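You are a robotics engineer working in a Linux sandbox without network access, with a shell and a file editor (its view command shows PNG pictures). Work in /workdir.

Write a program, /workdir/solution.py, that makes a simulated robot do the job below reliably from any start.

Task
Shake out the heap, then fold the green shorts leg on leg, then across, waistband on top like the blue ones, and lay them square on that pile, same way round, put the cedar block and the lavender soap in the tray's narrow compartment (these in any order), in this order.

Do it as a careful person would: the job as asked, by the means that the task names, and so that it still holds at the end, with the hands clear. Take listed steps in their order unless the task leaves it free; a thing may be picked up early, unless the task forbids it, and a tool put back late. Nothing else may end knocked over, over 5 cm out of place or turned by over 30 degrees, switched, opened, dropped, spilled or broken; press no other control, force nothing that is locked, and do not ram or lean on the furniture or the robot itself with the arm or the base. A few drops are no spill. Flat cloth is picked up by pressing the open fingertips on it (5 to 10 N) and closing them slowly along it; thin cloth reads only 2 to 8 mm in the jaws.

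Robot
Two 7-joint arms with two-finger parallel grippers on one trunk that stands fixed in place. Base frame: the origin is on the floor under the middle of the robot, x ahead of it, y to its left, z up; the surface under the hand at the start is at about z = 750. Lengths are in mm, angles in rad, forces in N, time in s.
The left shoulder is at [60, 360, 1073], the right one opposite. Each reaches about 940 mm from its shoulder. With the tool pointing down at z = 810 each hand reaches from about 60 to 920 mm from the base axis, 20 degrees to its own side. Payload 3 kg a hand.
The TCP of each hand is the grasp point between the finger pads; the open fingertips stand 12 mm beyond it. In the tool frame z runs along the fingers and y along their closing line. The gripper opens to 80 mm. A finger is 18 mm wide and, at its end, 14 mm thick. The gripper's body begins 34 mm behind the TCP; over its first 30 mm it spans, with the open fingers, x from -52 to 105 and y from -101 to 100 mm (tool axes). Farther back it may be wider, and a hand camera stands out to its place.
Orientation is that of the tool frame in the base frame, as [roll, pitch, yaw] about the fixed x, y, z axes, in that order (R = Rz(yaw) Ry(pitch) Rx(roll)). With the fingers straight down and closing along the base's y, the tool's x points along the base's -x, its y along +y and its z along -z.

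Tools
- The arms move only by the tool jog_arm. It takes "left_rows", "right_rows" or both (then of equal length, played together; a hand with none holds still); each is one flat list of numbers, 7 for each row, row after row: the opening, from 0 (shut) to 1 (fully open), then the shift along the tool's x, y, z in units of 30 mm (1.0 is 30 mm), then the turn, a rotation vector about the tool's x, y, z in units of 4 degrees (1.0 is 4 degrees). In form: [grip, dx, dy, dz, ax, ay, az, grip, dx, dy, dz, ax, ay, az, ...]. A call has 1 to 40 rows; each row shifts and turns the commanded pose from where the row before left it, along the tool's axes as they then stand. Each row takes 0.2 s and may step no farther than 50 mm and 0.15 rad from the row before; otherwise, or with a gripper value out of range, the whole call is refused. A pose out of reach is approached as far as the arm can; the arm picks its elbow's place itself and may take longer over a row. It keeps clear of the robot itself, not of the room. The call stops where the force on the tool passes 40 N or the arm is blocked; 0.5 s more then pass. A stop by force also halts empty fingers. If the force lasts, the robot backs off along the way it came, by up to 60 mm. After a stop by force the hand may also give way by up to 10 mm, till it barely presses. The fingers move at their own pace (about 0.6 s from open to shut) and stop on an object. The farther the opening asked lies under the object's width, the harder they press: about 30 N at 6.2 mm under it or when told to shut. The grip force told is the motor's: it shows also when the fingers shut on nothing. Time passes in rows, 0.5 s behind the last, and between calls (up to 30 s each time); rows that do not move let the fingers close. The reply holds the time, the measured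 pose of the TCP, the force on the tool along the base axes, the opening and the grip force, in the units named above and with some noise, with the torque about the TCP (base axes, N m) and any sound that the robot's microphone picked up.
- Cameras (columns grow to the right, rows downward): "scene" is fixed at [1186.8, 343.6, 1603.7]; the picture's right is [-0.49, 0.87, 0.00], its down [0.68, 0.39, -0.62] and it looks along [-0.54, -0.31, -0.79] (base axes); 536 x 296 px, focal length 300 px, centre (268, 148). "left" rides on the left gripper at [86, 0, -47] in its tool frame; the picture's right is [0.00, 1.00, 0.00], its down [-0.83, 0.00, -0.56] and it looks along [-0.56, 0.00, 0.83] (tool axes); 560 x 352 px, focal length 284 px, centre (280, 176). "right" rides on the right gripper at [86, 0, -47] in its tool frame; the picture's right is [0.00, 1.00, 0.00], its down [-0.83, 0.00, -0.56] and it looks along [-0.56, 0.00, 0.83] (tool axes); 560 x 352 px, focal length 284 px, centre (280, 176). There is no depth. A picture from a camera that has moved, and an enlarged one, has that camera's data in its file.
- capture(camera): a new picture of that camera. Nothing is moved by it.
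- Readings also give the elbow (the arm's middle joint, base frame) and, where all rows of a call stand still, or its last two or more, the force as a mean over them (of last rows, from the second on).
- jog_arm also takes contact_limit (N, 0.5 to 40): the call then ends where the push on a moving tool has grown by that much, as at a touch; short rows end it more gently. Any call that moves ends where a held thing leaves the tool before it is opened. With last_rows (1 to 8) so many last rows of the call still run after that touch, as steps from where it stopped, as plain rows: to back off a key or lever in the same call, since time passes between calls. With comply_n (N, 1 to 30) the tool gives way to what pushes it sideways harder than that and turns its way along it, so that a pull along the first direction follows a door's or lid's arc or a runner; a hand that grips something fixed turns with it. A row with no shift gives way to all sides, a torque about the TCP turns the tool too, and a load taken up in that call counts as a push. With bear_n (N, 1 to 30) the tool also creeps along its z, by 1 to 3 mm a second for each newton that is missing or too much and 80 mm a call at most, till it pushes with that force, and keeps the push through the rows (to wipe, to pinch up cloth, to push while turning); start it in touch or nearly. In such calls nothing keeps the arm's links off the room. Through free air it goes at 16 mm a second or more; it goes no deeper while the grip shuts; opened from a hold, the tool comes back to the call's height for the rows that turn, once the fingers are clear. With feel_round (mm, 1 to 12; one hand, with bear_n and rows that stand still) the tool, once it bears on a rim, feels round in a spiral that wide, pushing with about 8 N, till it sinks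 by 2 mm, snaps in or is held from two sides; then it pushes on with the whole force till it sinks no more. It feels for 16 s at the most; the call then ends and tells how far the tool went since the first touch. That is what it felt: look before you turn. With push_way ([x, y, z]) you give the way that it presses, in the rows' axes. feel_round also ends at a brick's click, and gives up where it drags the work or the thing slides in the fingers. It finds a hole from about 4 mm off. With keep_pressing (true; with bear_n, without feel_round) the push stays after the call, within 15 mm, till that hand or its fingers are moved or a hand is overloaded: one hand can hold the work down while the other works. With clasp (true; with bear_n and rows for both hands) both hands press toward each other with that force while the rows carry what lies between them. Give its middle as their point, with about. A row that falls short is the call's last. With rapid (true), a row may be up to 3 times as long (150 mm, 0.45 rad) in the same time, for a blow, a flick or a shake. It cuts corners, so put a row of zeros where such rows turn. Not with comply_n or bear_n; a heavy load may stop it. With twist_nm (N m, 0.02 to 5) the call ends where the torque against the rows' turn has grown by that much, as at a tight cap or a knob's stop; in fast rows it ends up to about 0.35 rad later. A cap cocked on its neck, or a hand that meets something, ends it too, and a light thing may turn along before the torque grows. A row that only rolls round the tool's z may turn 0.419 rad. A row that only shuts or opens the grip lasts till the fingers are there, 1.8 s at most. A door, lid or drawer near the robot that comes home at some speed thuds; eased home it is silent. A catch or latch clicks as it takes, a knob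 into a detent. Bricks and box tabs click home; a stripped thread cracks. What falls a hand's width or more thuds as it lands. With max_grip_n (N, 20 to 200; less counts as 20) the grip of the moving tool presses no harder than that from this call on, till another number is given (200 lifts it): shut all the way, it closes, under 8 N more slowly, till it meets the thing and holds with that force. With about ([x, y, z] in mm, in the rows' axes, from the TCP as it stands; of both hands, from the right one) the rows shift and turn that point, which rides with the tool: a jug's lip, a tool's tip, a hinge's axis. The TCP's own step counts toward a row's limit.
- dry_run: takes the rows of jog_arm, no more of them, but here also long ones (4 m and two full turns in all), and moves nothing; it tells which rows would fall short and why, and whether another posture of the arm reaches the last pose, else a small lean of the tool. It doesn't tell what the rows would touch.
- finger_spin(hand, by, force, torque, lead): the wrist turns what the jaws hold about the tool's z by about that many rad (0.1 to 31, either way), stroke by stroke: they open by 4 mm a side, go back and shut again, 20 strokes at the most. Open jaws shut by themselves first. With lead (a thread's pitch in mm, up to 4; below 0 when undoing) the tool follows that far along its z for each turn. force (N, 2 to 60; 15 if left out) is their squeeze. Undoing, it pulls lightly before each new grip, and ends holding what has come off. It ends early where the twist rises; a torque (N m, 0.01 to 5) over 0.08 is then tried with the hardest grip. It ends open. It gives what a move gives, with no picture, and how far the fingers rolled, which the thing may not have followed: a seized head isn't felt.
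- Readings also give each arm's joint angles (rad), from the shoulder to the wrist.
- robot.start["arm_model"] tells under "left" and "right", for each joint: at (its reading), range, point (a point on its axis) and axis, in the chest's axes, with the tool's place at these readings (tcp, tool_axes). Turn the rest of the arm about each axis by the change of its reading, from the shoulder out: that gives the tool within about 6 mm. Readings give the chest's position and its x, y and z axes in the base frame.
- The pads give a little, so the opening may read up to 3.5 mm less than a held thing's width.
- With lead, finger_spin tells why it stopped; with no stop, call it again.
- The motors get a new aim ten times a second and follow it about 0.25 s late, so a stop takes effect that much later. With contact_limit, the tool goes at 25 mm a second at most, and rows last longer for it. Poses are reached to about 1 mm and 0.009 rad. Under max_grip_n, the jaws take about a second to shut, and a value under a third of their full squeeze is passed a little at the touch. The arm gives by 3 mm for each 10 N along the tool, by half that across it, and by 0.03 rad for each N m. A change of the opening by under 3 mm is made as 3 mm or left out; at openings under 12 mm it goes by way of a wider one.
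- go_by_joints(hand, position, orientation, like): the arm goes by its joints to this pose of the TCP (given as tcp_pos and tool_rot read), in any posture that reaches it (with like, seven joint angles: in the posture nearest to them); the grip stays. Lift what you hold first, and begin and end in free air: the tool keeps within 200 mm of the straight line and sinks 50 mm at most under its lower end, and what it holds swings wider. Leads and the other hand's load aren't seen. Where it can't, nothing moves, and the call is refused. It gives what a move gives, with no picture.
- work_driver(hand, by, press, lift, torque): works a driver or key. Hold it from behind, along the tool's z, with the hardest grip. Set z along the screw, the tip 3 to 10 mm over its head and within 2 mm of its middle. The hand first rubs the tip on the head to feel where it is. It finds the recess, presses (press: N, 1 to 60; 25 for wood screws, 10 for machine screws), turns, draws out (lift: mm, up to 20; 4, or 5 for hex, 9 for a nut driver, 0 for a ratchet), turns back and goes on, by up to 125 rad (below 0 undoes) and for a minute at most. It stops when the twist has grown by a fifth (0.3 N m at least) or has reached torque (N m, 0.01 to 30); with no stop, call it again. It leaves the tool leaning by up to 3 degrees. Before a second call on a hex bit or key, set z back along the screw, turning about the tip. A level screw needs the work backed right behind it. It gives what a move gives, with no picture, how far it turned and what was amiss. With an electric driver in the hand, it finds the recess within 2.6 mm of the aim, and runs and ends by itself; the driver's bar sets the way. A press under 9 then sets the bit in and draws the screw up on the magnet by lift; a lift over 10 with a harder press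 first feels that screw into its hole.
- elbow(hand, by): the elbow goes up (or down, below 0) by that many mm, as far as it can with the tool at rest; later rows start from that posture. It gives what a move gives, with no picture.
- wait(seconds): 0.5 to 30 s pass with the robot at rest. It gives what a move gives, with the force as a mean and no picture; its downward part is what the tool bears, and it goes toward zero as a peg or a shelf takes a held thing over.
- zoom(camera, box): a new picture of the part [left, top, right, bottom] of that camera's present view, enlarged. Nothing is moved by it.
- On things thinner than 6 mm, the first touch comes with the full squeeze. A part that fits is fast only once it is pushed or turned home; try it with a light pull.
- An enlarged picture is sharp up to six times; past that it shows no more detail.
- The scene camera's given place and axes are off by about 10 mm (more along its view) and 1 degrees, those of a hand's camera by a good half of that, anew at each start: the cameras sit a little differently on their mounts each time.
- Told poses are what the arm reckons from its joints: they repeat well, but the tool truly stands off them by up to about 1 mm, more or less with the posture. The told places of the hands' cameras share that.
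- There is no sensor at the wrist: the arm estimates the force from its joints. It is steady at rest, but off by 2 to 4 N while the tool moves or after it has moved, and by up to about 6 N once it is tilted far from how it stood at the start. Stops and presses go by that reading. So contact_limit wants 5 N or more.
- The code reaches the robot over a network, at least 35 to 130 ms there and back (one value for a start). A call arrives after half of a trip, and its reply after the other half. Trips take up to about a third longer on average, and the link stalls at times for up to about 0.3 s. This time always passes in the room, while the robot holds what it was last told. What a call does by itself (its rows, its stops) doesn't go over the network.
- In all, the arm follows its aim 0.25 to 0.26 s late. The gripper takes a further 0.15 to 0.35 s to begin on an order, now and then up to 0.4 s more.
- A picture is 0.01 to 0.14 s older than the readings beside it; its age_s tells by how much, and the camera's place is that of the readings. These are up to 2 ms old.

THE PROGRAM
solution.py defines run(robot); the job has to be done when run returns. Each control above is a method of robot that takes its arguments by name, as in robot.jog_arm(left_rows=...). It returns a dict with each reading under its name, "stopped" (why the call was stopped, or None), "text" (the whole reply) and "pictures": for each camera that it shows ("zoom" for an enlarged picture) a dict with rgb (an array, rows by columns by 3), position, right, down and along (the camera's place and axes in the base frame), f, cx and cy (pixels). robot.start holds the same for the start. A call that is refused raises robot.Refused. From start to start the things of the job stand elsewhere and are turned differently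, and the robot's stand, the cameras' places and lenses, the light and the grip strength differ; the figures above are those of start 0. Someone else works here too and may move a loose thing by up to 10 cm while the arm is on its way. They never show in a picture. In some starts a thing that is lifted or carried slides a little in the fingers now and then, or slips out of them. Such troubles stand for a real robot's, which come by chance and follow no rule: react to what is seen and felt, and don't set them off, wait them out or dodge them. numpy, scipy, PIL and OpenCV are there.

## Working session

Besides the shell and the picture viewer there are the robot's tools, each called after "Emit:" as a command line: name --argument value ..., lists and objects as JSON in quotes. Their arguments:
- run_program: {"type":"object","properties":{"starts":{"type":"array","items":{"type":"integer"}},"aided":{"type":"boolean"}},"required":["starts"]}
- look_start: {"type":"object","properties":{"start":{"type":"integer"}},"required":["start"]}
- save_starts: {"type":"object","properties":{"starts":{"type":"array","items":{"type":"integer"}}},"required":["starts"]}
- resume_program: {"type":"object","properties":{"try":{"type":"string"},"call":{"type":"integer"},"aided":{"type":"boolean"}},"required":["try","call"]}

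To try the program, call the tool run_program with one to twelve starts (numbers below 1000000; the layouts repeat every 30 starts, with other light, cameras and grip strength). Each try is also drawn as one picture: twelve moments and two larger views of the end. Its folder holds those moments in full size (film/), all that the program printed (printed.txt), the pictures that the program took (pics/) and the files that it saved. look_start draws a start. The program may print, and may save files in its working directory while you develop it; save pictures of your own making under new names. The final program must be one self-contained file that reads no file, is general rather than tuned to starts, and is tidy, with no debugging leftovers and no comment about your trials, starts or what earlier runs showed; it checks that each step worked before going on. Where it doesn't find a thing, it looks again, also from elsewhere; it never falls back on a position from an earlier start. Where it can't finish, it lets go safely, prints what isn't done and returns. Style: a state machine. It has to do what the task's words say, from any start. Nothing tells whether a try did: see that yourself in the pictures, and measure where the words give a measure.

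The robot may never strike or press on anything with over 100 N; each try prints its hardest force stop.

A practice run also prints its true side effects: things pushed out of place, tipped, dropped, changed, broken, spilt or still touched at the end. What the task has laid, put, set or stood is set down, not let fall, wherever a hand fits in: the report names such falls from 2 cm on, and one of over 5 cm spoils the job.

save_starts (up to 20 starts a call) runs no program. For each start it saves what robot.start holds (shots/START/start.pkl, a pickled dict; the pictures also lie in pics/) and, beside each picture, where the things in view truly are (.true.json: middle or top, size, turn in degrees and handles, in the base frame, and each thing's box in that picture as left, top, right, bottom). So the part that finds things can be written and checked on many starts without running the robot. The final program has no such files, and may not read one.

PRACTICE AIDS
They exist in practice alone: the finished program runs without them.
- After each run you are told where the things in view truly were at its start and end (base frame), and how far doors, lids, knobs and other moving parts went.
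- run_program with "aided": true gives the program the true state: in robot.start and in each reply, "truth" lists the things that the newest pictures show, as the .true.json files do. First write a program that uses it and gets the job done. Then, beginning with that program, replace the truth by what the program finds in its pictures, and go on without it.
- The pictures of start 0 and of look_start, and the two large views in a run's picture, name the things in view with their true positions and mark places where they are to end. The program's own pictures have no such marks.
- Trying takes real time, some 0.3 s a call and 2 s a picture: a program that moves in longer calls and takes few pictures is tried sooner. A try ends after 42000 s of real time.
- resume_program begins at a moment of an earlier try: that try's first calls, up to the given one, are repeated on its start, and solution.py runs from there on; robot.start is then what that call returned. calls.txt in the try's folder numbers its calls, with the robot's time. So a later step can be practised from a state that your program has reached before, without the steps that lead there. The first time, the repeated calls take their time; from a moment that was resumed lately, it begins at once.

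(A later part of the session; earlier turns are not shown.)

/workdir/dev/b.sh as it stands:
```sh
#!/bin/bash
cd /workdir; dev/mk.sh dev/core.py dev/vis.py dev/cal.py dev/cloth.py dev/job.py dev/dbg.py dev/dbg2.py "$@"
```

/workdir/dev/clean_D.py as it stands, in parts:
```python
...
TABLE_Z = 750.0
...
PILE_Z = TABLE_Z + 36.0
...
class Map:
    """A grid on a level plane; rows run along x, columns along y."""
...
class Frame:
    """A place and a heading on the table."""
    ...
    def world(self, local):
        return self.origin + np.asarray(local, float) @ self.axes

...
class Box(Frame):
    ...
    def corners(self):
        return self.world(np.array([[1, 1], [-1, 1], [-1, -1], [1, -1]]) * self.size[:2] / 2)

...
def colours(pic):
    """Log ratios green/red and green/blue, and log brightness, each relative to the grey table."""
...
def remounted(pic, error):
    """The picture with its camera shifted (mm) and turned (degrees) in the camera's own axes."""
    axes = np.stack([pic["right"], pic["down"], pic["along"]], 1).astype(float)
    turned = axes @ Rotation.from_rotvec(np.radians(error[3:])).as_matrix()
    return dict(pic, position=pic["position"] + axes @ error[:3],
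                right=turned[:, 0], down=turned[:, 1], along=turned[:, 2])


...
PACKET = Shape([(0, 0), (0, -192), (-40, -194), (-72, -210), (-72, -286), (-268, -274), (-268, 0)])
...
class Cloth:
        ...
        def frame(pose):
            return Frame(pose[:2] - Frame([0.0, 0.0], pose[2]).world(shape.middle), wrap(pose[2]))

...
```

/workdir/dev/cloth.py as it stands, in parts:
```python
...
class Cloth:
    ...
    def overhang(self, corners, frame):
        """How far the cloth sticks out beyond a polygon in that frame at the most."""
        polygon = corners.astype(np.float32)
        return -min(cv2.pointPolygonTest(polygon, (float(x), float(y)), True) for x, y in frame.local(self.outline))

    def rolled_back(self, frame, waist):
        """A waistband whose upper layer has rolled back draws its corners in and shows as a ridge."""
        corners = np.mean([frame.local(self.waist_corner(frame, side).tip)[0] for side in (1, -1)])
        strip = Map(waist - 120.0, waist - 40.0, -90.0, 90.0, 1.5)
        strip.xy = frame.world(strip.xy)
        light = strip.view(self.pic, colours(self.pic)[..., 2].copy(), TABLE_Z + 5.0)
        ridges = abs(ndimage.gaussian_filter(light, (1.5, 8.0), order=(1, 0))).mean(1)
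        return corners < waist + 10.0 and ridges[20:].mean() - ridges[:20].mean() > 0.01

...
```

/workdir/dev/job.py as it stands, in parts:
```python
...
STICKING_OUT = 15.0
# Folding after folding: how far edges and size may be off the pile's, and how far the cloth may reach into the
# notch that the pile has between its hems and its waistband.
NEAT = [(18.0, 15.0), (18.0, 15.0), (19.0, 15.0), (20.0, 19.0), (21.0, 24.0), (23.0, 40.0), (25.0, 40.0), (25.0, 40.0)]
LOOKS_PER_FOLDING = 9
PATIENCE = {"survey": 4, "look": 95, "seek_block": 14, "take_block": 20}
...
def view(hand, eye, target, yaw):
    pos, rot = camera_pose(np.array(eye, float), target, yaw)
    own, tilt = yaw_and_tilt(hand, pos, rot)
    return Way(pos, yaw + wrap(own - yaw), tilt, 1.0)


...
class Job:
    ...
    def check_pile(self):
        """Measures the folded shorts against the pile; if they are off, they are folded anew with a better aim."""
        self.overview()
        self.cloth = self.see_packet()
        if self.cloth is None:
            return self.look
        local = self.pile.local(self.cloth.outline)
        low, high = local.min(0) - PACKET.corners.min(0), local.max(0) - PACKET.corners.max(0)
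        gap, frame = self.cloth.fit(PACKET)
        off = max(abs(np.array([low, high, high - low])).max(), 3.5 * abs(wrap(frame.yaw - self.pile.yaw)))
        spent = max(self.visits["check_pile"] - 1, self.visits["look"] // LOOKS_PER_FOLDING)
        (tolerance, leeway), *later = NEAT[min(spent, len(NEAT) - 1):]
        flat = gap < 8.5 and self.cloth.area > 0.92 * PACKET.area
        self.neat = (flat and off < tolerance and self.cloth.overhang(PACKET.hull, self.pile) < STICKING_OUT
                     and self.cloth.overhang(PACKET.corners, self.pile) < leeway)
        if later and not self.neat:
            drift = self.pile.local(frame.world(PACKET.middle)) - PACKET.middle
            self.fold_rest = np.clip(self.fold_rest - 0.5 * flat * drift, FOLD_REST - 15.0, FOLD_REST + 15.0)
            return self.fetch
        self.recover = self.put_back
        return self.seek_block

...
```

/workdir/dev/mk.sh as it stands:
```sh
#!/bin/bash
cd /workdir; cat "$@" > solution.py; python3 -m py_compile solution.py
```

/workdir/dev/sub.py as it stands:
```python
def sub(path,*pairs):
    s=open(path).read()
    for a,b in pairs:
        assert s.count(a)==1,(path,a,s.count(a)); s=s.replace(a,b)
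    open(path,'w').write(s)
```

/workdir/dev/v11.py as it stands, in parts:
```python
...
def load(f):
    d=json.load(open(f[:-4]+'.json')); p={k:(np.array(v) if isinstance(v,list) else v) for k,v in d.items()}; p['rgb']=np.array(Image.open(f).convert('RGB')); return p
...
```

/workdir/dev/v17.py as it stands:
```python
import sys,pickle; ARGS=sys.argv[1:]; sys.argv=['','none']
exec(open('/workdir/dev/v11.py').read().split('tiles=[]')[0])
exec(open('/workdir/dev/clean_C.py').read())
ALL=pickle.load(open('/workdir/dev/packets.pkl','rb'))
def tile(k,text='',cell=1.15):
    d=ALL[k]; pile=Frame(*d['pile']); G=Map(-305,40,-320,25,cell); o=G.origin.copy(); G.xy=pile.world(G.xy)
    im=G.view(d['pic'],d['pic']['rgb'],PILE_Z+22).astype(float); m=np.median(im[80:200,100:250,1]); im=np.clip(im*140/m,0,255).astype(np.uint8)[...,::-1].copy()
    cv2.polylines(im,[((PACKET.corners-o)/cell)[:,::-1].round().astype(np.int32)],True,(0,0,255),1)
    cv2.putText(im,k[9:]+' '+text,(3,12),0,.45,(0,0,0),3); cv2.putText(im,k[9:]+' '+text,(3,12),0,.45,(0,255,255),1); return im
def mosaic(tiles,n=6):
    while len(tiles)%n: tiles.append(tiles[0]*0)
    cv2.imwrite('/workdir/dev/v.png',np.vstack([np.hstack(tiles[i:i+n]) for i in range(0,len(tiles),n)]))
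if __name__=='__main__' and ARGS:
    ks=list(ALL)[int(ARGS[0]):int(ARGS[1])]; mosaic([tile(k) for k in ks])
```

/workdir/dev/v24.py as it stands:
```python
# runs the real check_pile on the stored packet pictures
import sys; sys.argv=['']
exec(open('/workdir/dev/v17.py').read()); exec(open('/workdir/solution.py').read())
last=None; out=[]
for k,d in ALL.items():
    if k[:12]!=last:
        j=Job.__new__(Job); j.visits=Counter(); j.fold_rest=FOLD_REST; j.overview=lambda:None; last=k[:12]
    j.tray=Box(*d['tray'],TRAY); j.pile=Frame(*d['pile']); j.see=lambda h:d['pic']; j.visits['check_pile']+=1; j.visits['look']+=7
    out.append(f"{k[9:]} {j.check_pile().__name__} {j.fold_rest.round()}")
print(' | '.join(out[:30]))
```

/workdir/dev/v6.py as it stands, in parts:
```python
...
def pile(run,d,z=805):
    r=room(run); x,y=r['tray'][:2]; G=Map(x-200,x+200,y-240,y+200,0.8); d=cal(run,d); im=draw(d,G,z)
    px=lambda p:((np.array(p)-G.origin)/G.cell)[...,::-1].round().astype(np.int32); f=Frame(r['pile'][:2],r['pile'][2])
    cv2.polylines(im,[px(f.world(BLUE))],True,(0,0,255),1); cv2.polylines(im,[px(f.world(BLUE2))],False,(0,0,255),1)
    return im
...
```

View /workdir/dev/v.png

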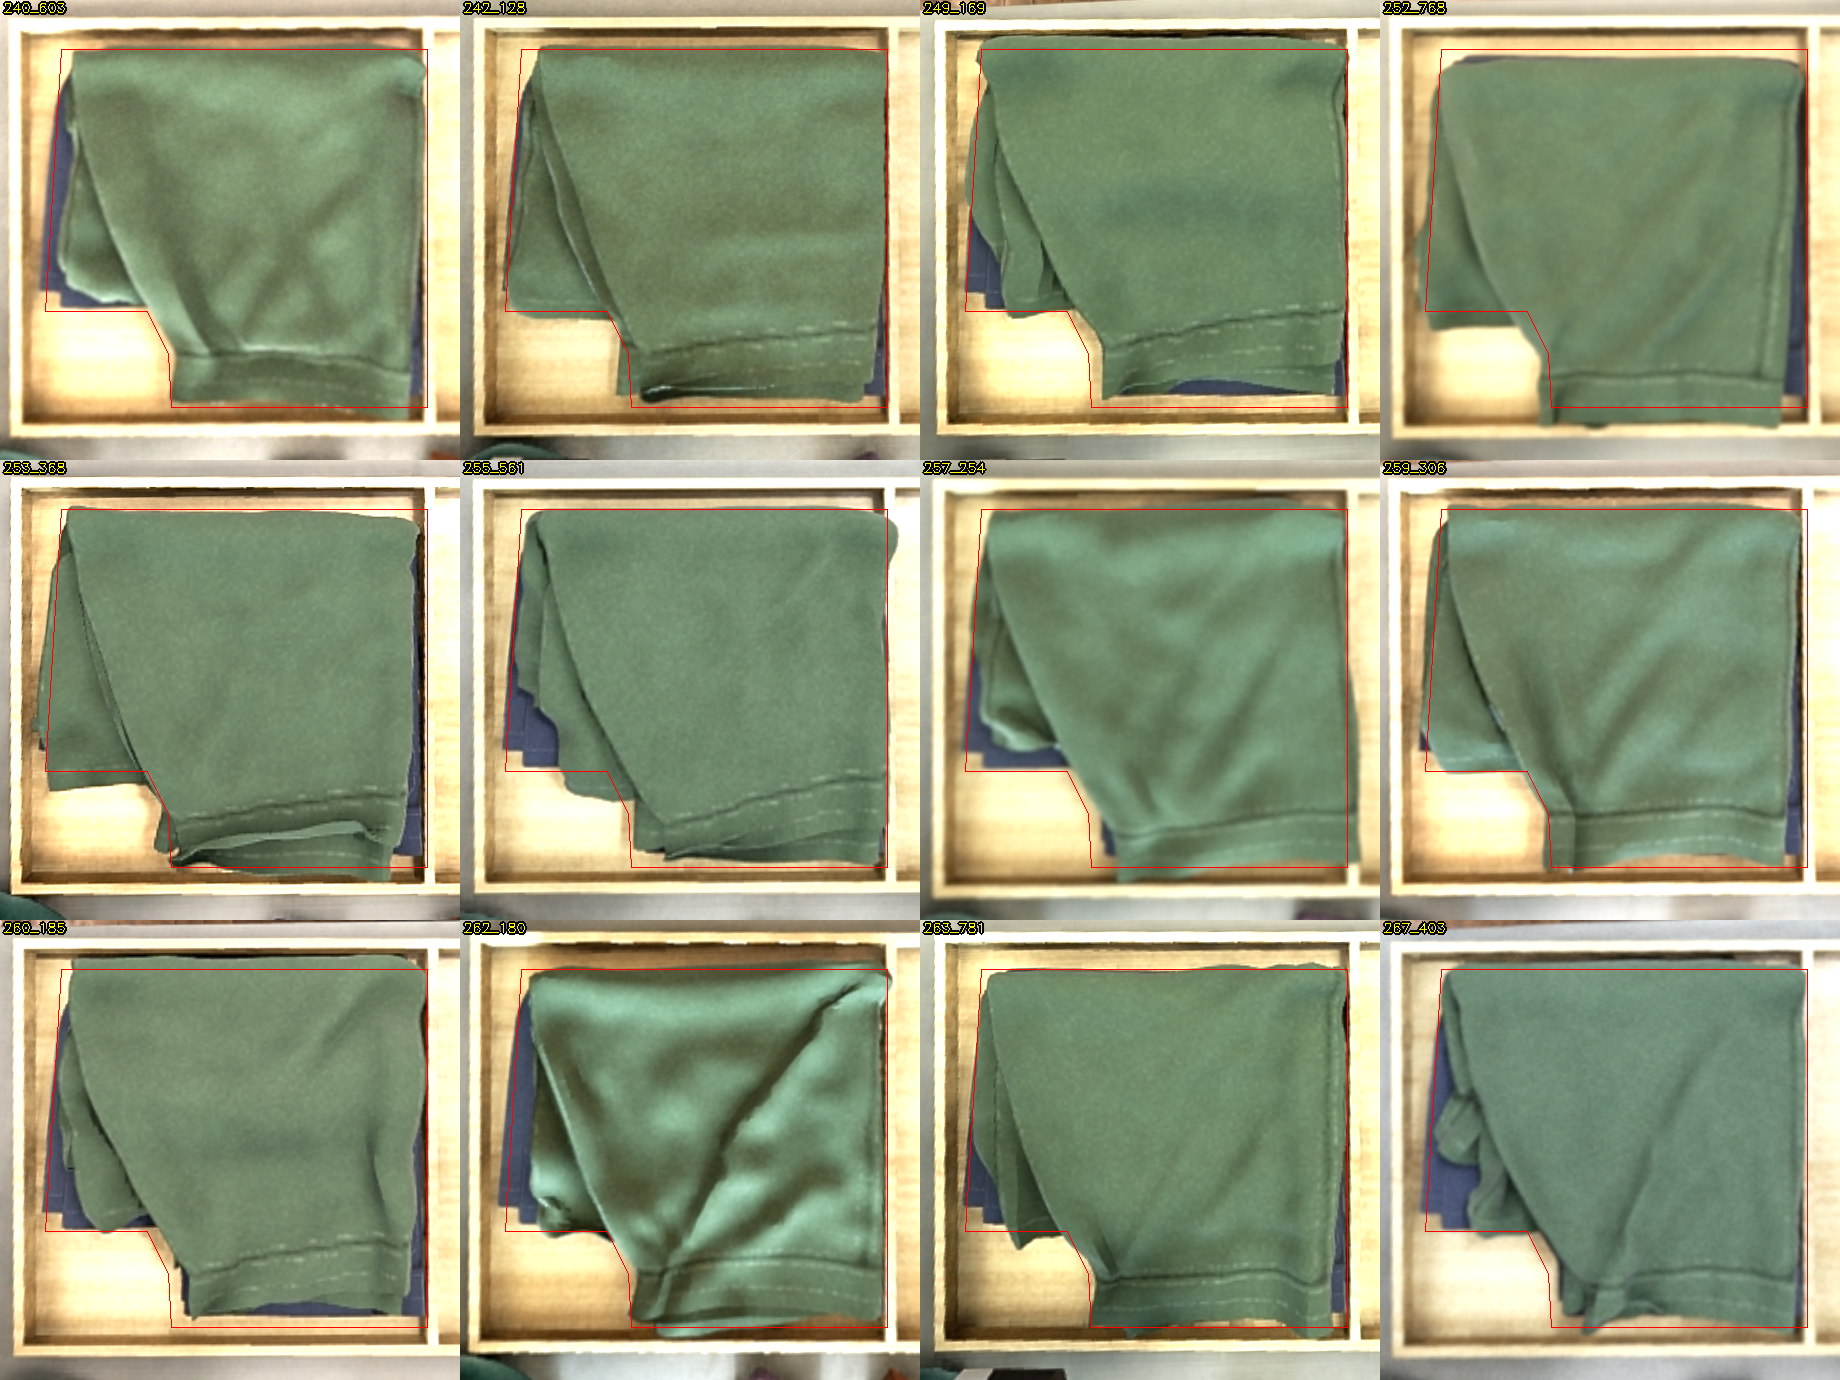

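```bash
cd /workdir && python3 - <<'EOF'
import sys; sys.argv=['']
exec(open('/workdir/dev/v17.py').read())
R=pickle.load(open('/workdir/dev/packets_R.pkl','rb'))
last={k[:12]:k for k in ALL if k.startswith('040')}
for k,r in R.items():
    if k.startswith('040') and (r['notch']<16 or k in last.values()):
        l=r['l']; lo,hi=l.min(0)-PACKET.corners.min(0),l.max(0)-PACKET.corners.max(0)
        print(k[9:],'KEPT' if k in last.values() else '    ',lo.round(),hi.round(),(hi-lo).round(),round(r['gap'],1),round(r['area'],3),round(r['notch'],1))
print(sorted(os.listdir('runs/040_start240/film')), Image.open('runs/040_start240/film.png').size)
EOF
```

```text
240_203      [-8.  3.] [10.  1.] [18. -2.] 3.9 0.988 10.2
240_386      [-8. 10.] [11. -5.] [ 19. -15.] 5.7 0.957 10.6
240_481      [ 3. -4.] [13. -7.] [10. -3.] 4.0 0.982 15.1
240_603 KEPT [-3. 10.] [10. -1.] [ 13. -11.] 5.5 0.937 10.1
242_128 KEPT [-2. -1.] [-4. -1.] [-2.  0.] 4.0 0.973 9.4
249_169 KEPT [-11.   1.] [-8.  1.] [ 3. -0.] 4.4 0.965 10.7
252_205      [1. 9.] [-2. 12.] [-4.  4.] 6.9 0.912 12.4
252_325      [-15.   9.] [-4.  6.] [11. -3.] 2.9 0.984 15.1
252_431      [-13.  15.] [13.  0.] [ 26. -15.] 6.5 0.957 13.0
252_768 KEPT [ 6. -8.] [15. -3.] [9. 5.] 3.2 0.993 15.0
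253_368 KEPT [-2. -8.] [10. -7.] [12.  2.] 3.9 0.982 13.5
255_561 KEPT [-2.  7.] [-3.  7.] [-1. -0.] 4.9 0.961 17.9
257_254 KEPT [-6.  5.] [10.  8.] [17.  4.] 4.1 0.98 10.5
259_306 KEPT [-4. -3.] [ 1. -5.] [ 5. -2.] 3.7 0.966 6.7
260_185 KEPT [-12.   9.] [-8. -0.] [ 4. -9.] 6.1 0.93 11.8
262_180 KEPT [-6. 17.] [7. 3.] [ 13. -14.] 5.6 0.945 7.1
263_781 KEPT [-4.  5.] [8. 1.] [13. -5.] 4.5 0.963 10.7
267_129      [-5.  2.] [-15.   1.] [-10.  -1.] 8.3 0.895 9.5
267_403 KEPT [-9.  7.] [ 5. -1.] [14. -8.] 5.7 0.946 8.9
['00_0s.png', '01_43s.png', '02_93s.png', '03_137s.png', '04_220s.png', '05_309s.png', '06_477s.png', '07_661s.png', '08_820s.png', '09_964s.png', '10_1190s.png', '11_1333s.png'] (1280, 1000)
```

View /workdir/runs/040_start262/film.png

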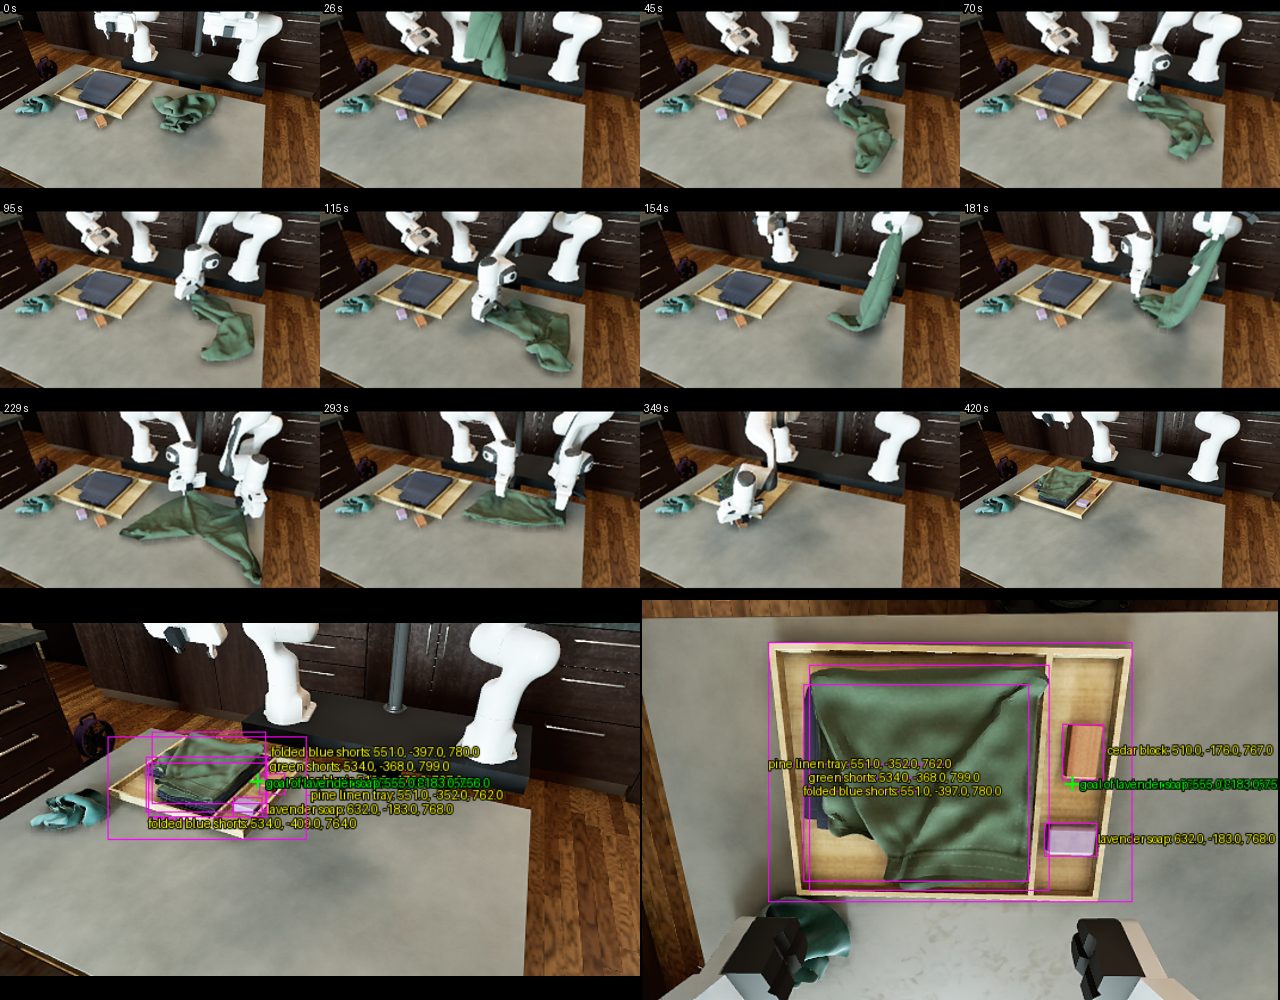

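```bash
cd /workdir && python3 - <<'EOF'
import glob,cv2,numpy as np
t=[]
for r in sorted(glob.glob('runs/040_start*')):
    im=cv2.imread(r+'/film.png')[615:945,700:1160].copy(); im=np.clip(255*(im/255.)**.8,0,255).astype(np.uint8); cv2.putText(im,r[-3:],(5,15),0,.55,(0,0,255),2); t.append(im)
cv2.imwrite('dev/v.png',np.vstack([np.hstack(t[i:i+4]) for i in range(0,12,4)]))
EOF
```

```text
(no output)
```

View /workdir/dev/v.png

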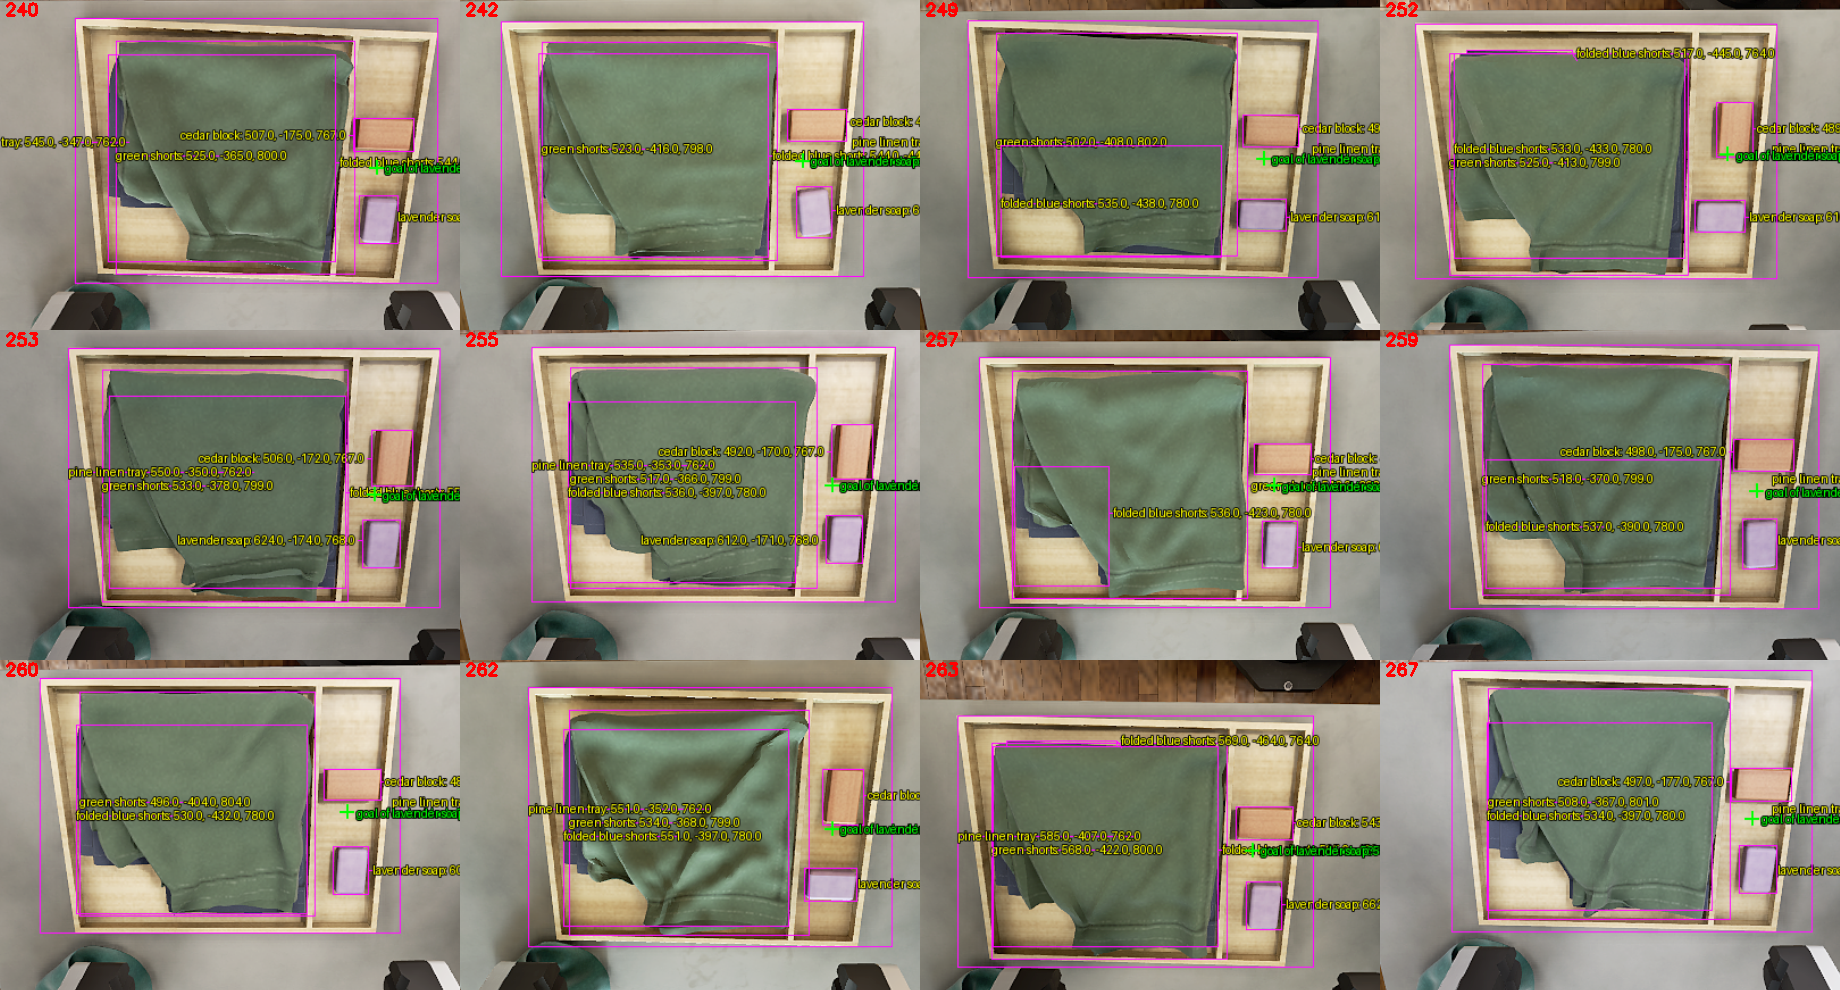

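```bash
cd /workdir && python3 dev/v21.py && cat > dev/v25.py <<'EOF'
import sys; KS=sys.argv[1:]; sys.argv=['']
exec(open('/workdir/dev/v17.py').read())
R=pickle.load(open('/workdir/dev/packets_R.pkl','rb'))
cols=[]
for key in KS:
    k=[k for k in ALL if k.endswith(key)][0]; r=R[k]; p=remounted(load(r['lf']),ALL[k]['M'][0])
    G=Map(-220,290,-320,25,1.15); G.xy=Frame(*r['lframe']).world(G.xy); im=G.view(p,p['rgb'],TABLE_Z+5).astype(float); im=np.clip(im*140/np.median(im[100:350,120:250,1]),0,255).astype(np.uint8)[...,::-1].copy()
    for y in(-21,-233): cv2.circle(im,(int((y+320)/1.15),int(220/1.15)),3,(0,0,255),-1)
    cols.append(np.vstack([im,tile(k)])); print(key,round(r['width']),round(r['lgap'],1),round(r['larea'],2),round(r['lframe'][1],1))
cv2.imwrite('/workdir/dev/v.png',np.hstack(cols))
EOF
python3 dev/v25.py 262_180 267_403 217_474 220_269 231_848 218_789; python3 dev/v19.py | grep -E '^(262|267|255|240|257)' | cut -c1-14 | tr '\n' ' '
```

```text
262_180 263 5.1 1.03 91.7
267_403 261 7.5 1.02 88.6
217_474 259 6.9 1.06 88.7
220_269 268 5.9 1.05 93.8
231_848 267 7.5 1.06 93.0
218_789 256 9.1 1.0 89.7
240_203 153 [3 240_386 322 [4 240_481 413 [3 240_603 530 [4 255_120 79 [3. 255_358 295 [4 255_466 397 [3 255_561 488 [4 257_254 198 [3 262_180 132 [3 267_129 86 [3. 267_310 251 [3 267_403 339 [5 
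```

View /workdir/dev/v.png

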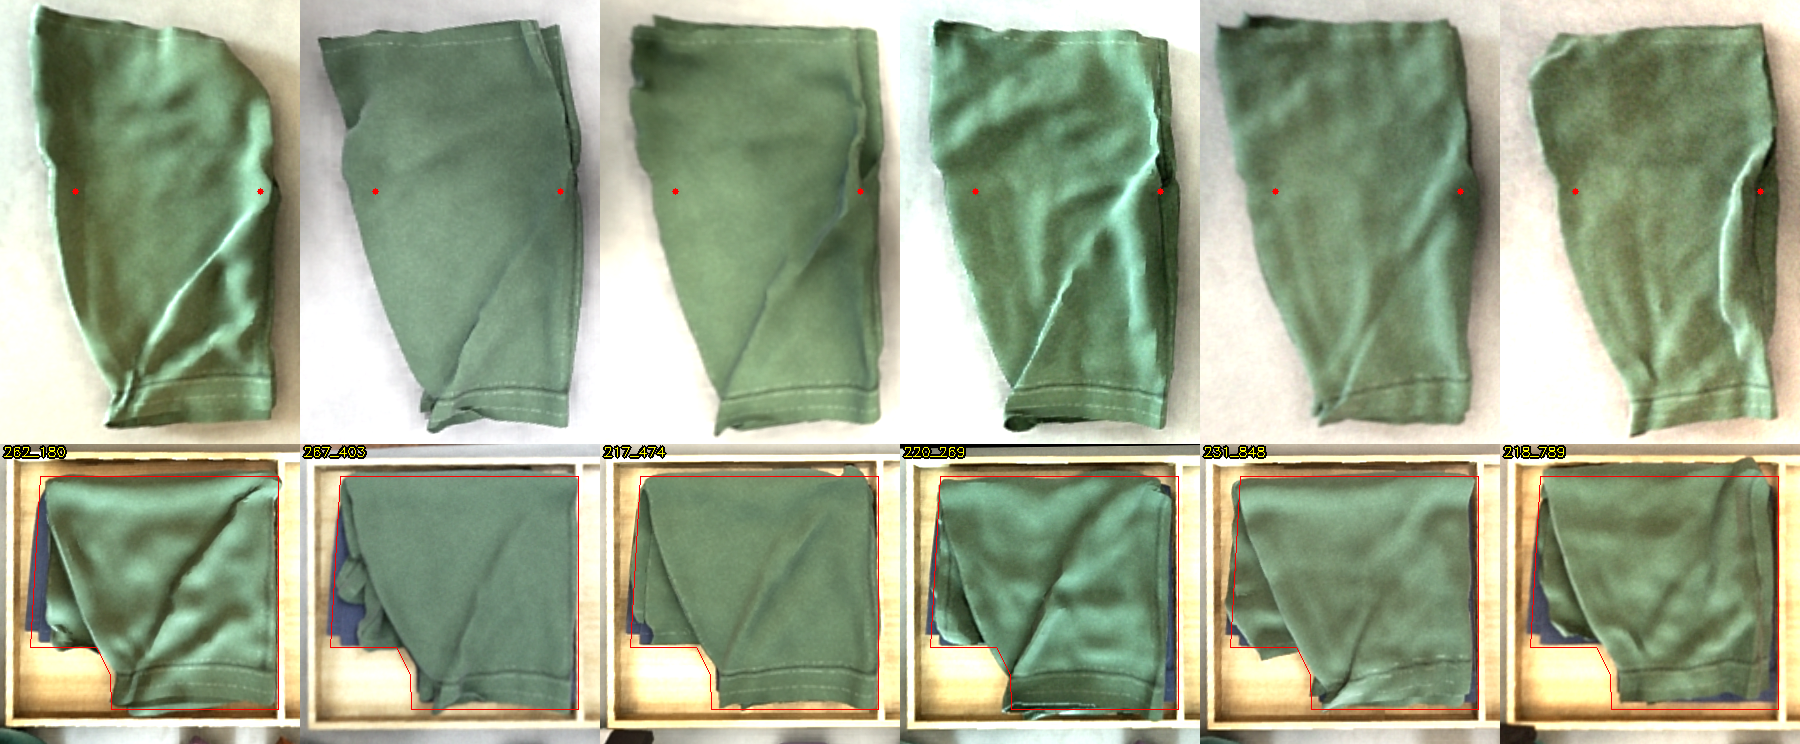

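```bash
cd /workdir && cat > dev/v26.py <<'EOF'
import sys; sys.argv=['']
exec(open('/workdir/dev/v17.py').read())
R=pickle.load(open('/workdir/dev/packets_R.pkl','rb'))
def crease(pic,frame,z):
    light=colours(pic)[...,2].copy(); best=[]; waves=[]
    for slant in range(-52,-11,4):
        strip=Map(-55,55,-48,48,1.0); strip.xy=Frame(frame.world([-150.,-100.]),frame.yaw+slant).world(strip.xy)
        v=strip.view(pic,light,z); pr=v.mean(0)
        sharp=ndimage.gaussian_filter1d(pr,1.0)-ndimage.gaussian_filter1d(pr,4.0)
        best.append(np.ptp(sharp[8:-8])); waves.append(ndimage.gaussian_filter(v,6.0).std())
    return max(best),np.mean(waves)
S={}
for k,d in ALL.items():
    r=R[k]; pile=Frame(*d['pile']); fr=Frame(pile.world(PACKET.middle+r['mid']),pile.yaw+r['yaw']); fr=Frame(fr.world(-PACKET.middle),fr.yaw)
    lf=Frame(*r['lframe']); lf=Frame(lf.world([264,0]),lf.yaw)
    S[k]=(*crease(d['pic'],fr,PILE_Z+24),*crease(remounted(load(r['lf']),d['M'][0]),lf,TABLE_Z+12))
pickle.dump(S,open('/tmp/S.pkl','wb'))
ks=sorted(S,key=lambda k:-S[k][0]/(0.03+S[k][1]))
for k in ks[:26]: print(k[9:],np.round(S[k],3),round(S[k][0]/(0.03+S[k][1]),2),round(S[k][2]/(0.03+S[k][3]),2))
mosaic([tile(k,f'{S[k][0]/(0.03+S[k][1]):.2f} {S[k][2]/(0.03+S[k][3]):.2f}') for k in ks[:24]])
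EOF
python3 dev/v26.py
```

```text
262_180 [0.197 0.216 0.223 0.241] 0.8 0.82
175_203 [0.118 0.122 0.098 0.118] 0.78 0.67
217_474 [0.052 0.041 0.051 0.121] 0.73 0.34
220_269 [0.156 0.185 0.178 0.171] 0.73 0.89
214_1053 [0.078 0.089 0.031 0.116] 0.66 0.21
267_403 [0.046 0.042 0.073 0.058] 0.64 0.84
252_325 [0.048 0.045 0.021 0.028] 0.63 0.36
240_481 [0.06  0.074 0.087 0.117] 0.58 0.59
177_126 [0.053 0.063 0.071 0.121] 0.57 0.47
220_368 [0.072 0.097 0.087 0.184] 0.56 0.41
240_203 [0.051 0.065 0.186 0.14 ] 0.54 1.09
240_386 [0.053 0.074 0.154 0.112] 0.51 1.09
263_781 [0.033 0.039 0.017 0.054] 0.48 0.2
257_254 [0.042 0.065 0.052 0.087] 0.45 0.45
214_763 [0.033 0.045 0.022 0.098] 0.45 0.17
231_495 [0.047 0.077 0.039 0.095] 0.44 0.31
214_380 [0.025 0.029 0.022 0.106] 0.43 0.16
231_747 [0.062 0.117 0.021 0.14 ] 0.42 0.12
231_611 [0.055 0.1   0.044 0.089] 0.42 0.37
214_592 [0.027 0.034 0.028 0.118] 0.42 0.19
214_477 [0.026 0.032 0.03  0.115] 0.41 0.2
194_323 [0.023 0.027 0.016 0.072] 0.4 0.16
216_298 [0.027 0.037 0.027 0.105] 0.4 0.2
218_789 [0.054 0.107 0.069 0.129] 0.39 0.43
267_310 [0.018 0.019 0.015 0.098] 0.37 0.11
214_948 [0.024 0.035 0.027 0.098] 0.37 0.21
```

View /workdir/dev/v.png

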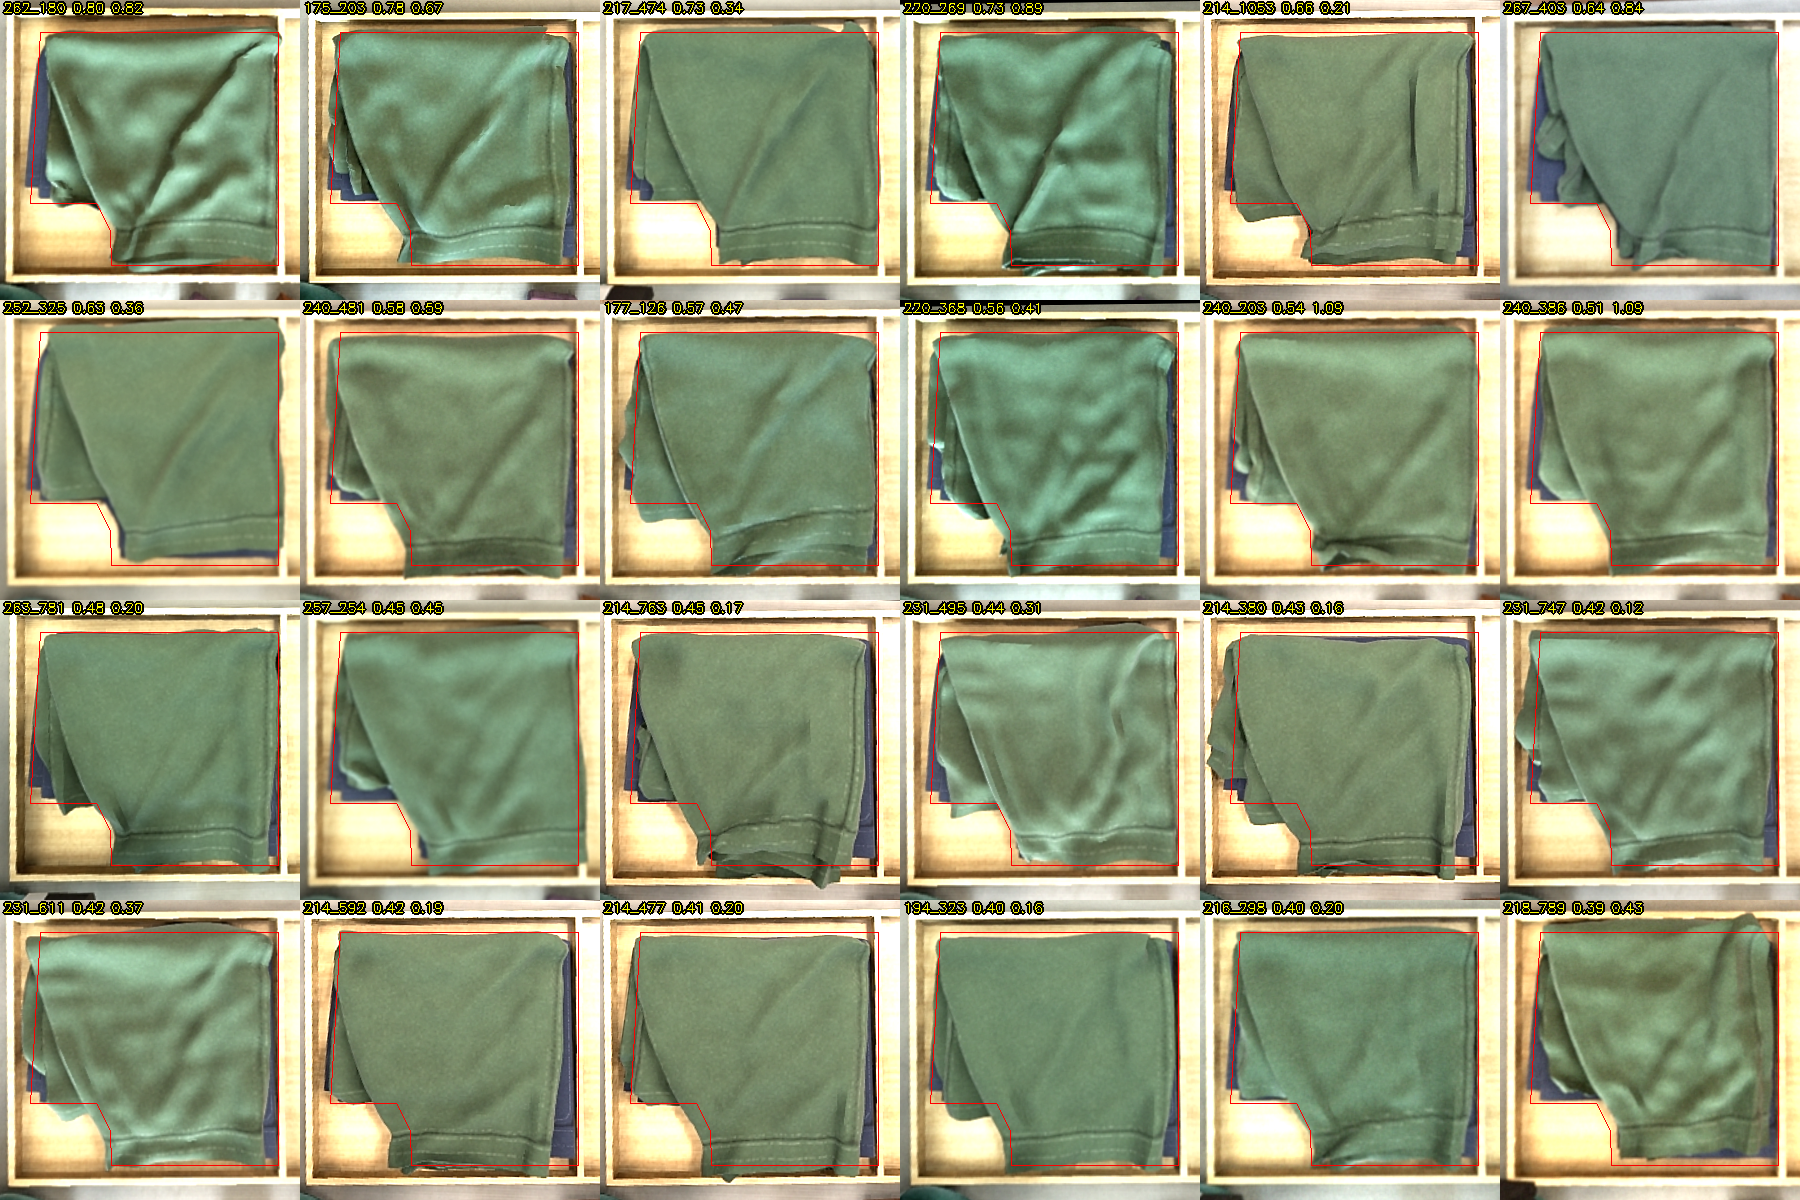

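```bash
cd /workdir && cat > /tmp/ed.py <<'EOF'
exec(open('/workdir/dev/sub.py').read())
sub('dev/cloth.py',
('''    def rolled_back(self, frame, waist):''','''    def crease(self, frame):
        """How sharply a slanting line across the folded shorts stands out, measured by their softer shading."""
        light, lines, shading = colours(self.pic)[..., 2].copy(), [], []
        for slant in range(-52, -11, 4):
            patch = Map(-55.0, 55.0, -48.0, 48.0, 1.0)
            patch.xy = Frame(frame.world([-150.0, -100.0]), frame.yaw + slant).world(patch.xy)
            seen = patch.view(self.pic, light, PILE_Z + 24.0)
            fine, coarse = (ndimage.gaussian_filter1d(seen.mean(0), blur) for blur in (1.0, 4.0))
            lines.append(np.ptp((fine - coarse)[8:-8]))
            shading.append(ndimage.gaussian_filter(seen, 6.0).std())
        return max(lines) / (0.03 + np.mean(shading))

    def rolled_back(self, frame, waist):'''))
sub('dev/job.py',
('''# Folding after folding: how far edges and size may be off the pile's, and how far the cloth may reach into the
# notch that the pile has between its hems and its waistband.
NEAT = [(18.0, 15.0), (18.0, 15.0), (19.0, 15.0), (20.0, 19.0), (21.0, 24.0), (23.0, 40.0), (25.0, 40.0), (25.0, 40.0)]
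''','''# Folding after folding: how far edges and size may be off the pile's, how far the cloth may reach into the notch
# that the pile has between its hems and its waistband, and how sharp a crease may be.
NEAT = [(20.0, 15.0, 0.6)] * 5 + [(22.0, 24.0, 0.9)] + [(25.0, 40.0, 0.9)] * 2
'''),
('''        (tolerance, leeway), *later =''','''        (tolerance, leeway, sharpest), *later ='''),
('''self.cloth.overhang(PACKET.corners, self.pile) < leeway)''','''self.cloth.overhang(PACKET.corners, self.pile) < leeway and self.cloth.crease(frame) < sharpest)'''))
EOF
python3 /tmp/ed.py && dev/b.sh dev/e12m.py && (NEAR=-40 timeout 500 python3 dev/mock.py 1 2>&1 | grep -v WRIST | tail -5 | cut -c1-200); dev/mk.sh dev/core.py dev/vis.py dev/cal.py dev/cloth.py dev/job.py && cp solution.py dev/clean_E.py; awk 'length>120' solution.py | wc -l; python3 dev/v24.py | tr '|' '\n' | grep seek_block | awk '{print $1}' | tr '\n' ' '
```

```text
The job is done.
clock 563.3999999999999 calls 341
1
174_152 179_154 180_119 211_714 213_469 214_1053 
```

```bash
cd /workdir && ls dev | head -100 && awk 'length>120{print FILENAME": "FNR": "$0}' solution.py dev/job.py dev/cloth.py && diff solution.py dev/clean_D.py; cat dev/mk.sh; wc solution.py
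```

```text
b.sh
cal.py
cases.pkl
chain.py
chopt.py
chopt2.py
clean_A.py
clean_B.py
clean_C.py
clean_D.py
clean_E.py
cloth.py
cloth_026.py
cloth_032.py
cloth_old.py
col.npz
col.py
col2.py
core.py
core_026.py
d.sh
data.py
dbg.py
dbg2.py
e1.py
e10.py
e10m.py
e11.py
e12.py
e12m.py
e13.py
e14.py
e15.py
e16.py
e17.py
e18.py
e19.py
e19h.py
e2.py
e20.py
e21.py
e22.py
e3.py
e4.py
e5.py
e6.py
e7.py
e8.py
e8m.py
e9.py
hl.py
job.py
job_026.py
job_032.py
job_old.py
l.sh
lib0.py
ll.py
lp.py
m0.png
m1.png
m2.png
mk.sh
mock.py
mont.py
outl_037_start172_202.npy
outl_037_start174_152.npy
outl_037_start175_203.npy
outl_037_start177_126.npy
outl_037_start178_130.npy
outl_037_start179_154.npy
outl_037_start180_119.npy
outl_037_start182_115.npy
outl_037_start189_168.npy
outl_037_start189_268.npy
outl_037_start194_126.npy
outl_037_start194_226.npy
outl_037_start194_323.npy
outl_037_start198_199.npy
outl_037_start203_114.npy
outl_038_start211_150.npy
outl_038_start211_299.npy
outl_038_start211_392.npy
outl_038_start211_484.npy
outl_038_start211_714.npy
outl_038_start213_121.npy
outl_038_start213_251.npy
outl_038_start213_360.npy
outl_038_start213_469.npy
outl_038_start214_053.npy
outl_038_start214_380.npy
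outl_038_start214_477.npy
outl_038_start214_592.npy
outl_038_start214_763.npy
outl_038_start214_948.npy
outl_038_start215_293.npy
outl_038_start216_199.npy
outl_038_start216_298.npy
outl_038_start217_137.npy
outl_038_start217_365.npy
solution.py: 1419:                      and self.cloth.overhang(PACKET.corners, self.pile) < leeway and self.cloth.crease(frame) < sharpest)
dev/job.py: 611:                      and self.cloth.overhang(PACKET.corners, self.pile) < leeway and self.cloth.crease(frame) < sharpest)
675,686d674
<     def crease(self, frame):
<         """How sharply a slanting line across the folded shorts stands out, measured by their softer shading."""
<         light, lines, shading = colours(self.pic)[..., 2].copy(), [], []
<         for slant in range(-52, -11, 4):
<             patch = Map(-55.0, 55.0, -48.0, 48.0, 1.0)
<             patch.xy = Frame(frame.world([-150.0, -100.0]), frame.yaw + slant).world(patch.xy)
<             seen = patch.view(self.pic, light, PILE_Z + 24.0)
<             fine, coarse = (ndimage.gaussian_filter1d(seen.mean(0), blur) for blur in (1.0, 4.0))
<             lines.append(np.ptp((fine - coarse)[8:-8]))
<             shading.append(ndimage.gaussian_filter(seen, 6.0).std())
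<         return max(lines) / (0.03 + np.mean(shading))
< 
838,840c826,828
< # Folding after folding: how far edges and size may be off the pile's, how far the cloth may reach into the notch
< # that the pile has between its hems and its waistband, and how sharp a crease may be.
< NEAT = [(20.0, 15.0, 0.6)] * 5 + [(22.0, 24.0, 0.9)] + [(25.0, 40.0, 0.9)] * 2
---
> # Folding after folding: how far edges and size may be off the pile's, and how far the cloth may reach into the
> # notch that the pile has between its hems and its waistband.
> NEAT = [(18.0, 15.0), (18.0, 15.0), (19.0, 15.0), (20.0, 19.0), (21.0, 24.0), (23.0, 40.0), (25.0, 40.0), (25.0, 40.0)]
1416c1404
<         (tolerance, leeway, sharpest), *later = NEAT[min(spent, len(NEAT) - 1):]
---
>         (tolerance, leeway), *later = NEAT[min(spent, len(NEAT) - 1):]
1419c1407
<                      and self.cloth.overhang(PACKET.corners, self.pile) < leeway and self.cloth.crease(frame) < sharpest)
---
>                      and self.cloth.overhang(PACKET.corners, self.pile) < leeway)
#!/bin/bash
cd /workdir; cat "$@" > solution.py; python3 -m py_compile solution.py
 1538  8852 75239 solution.py
```

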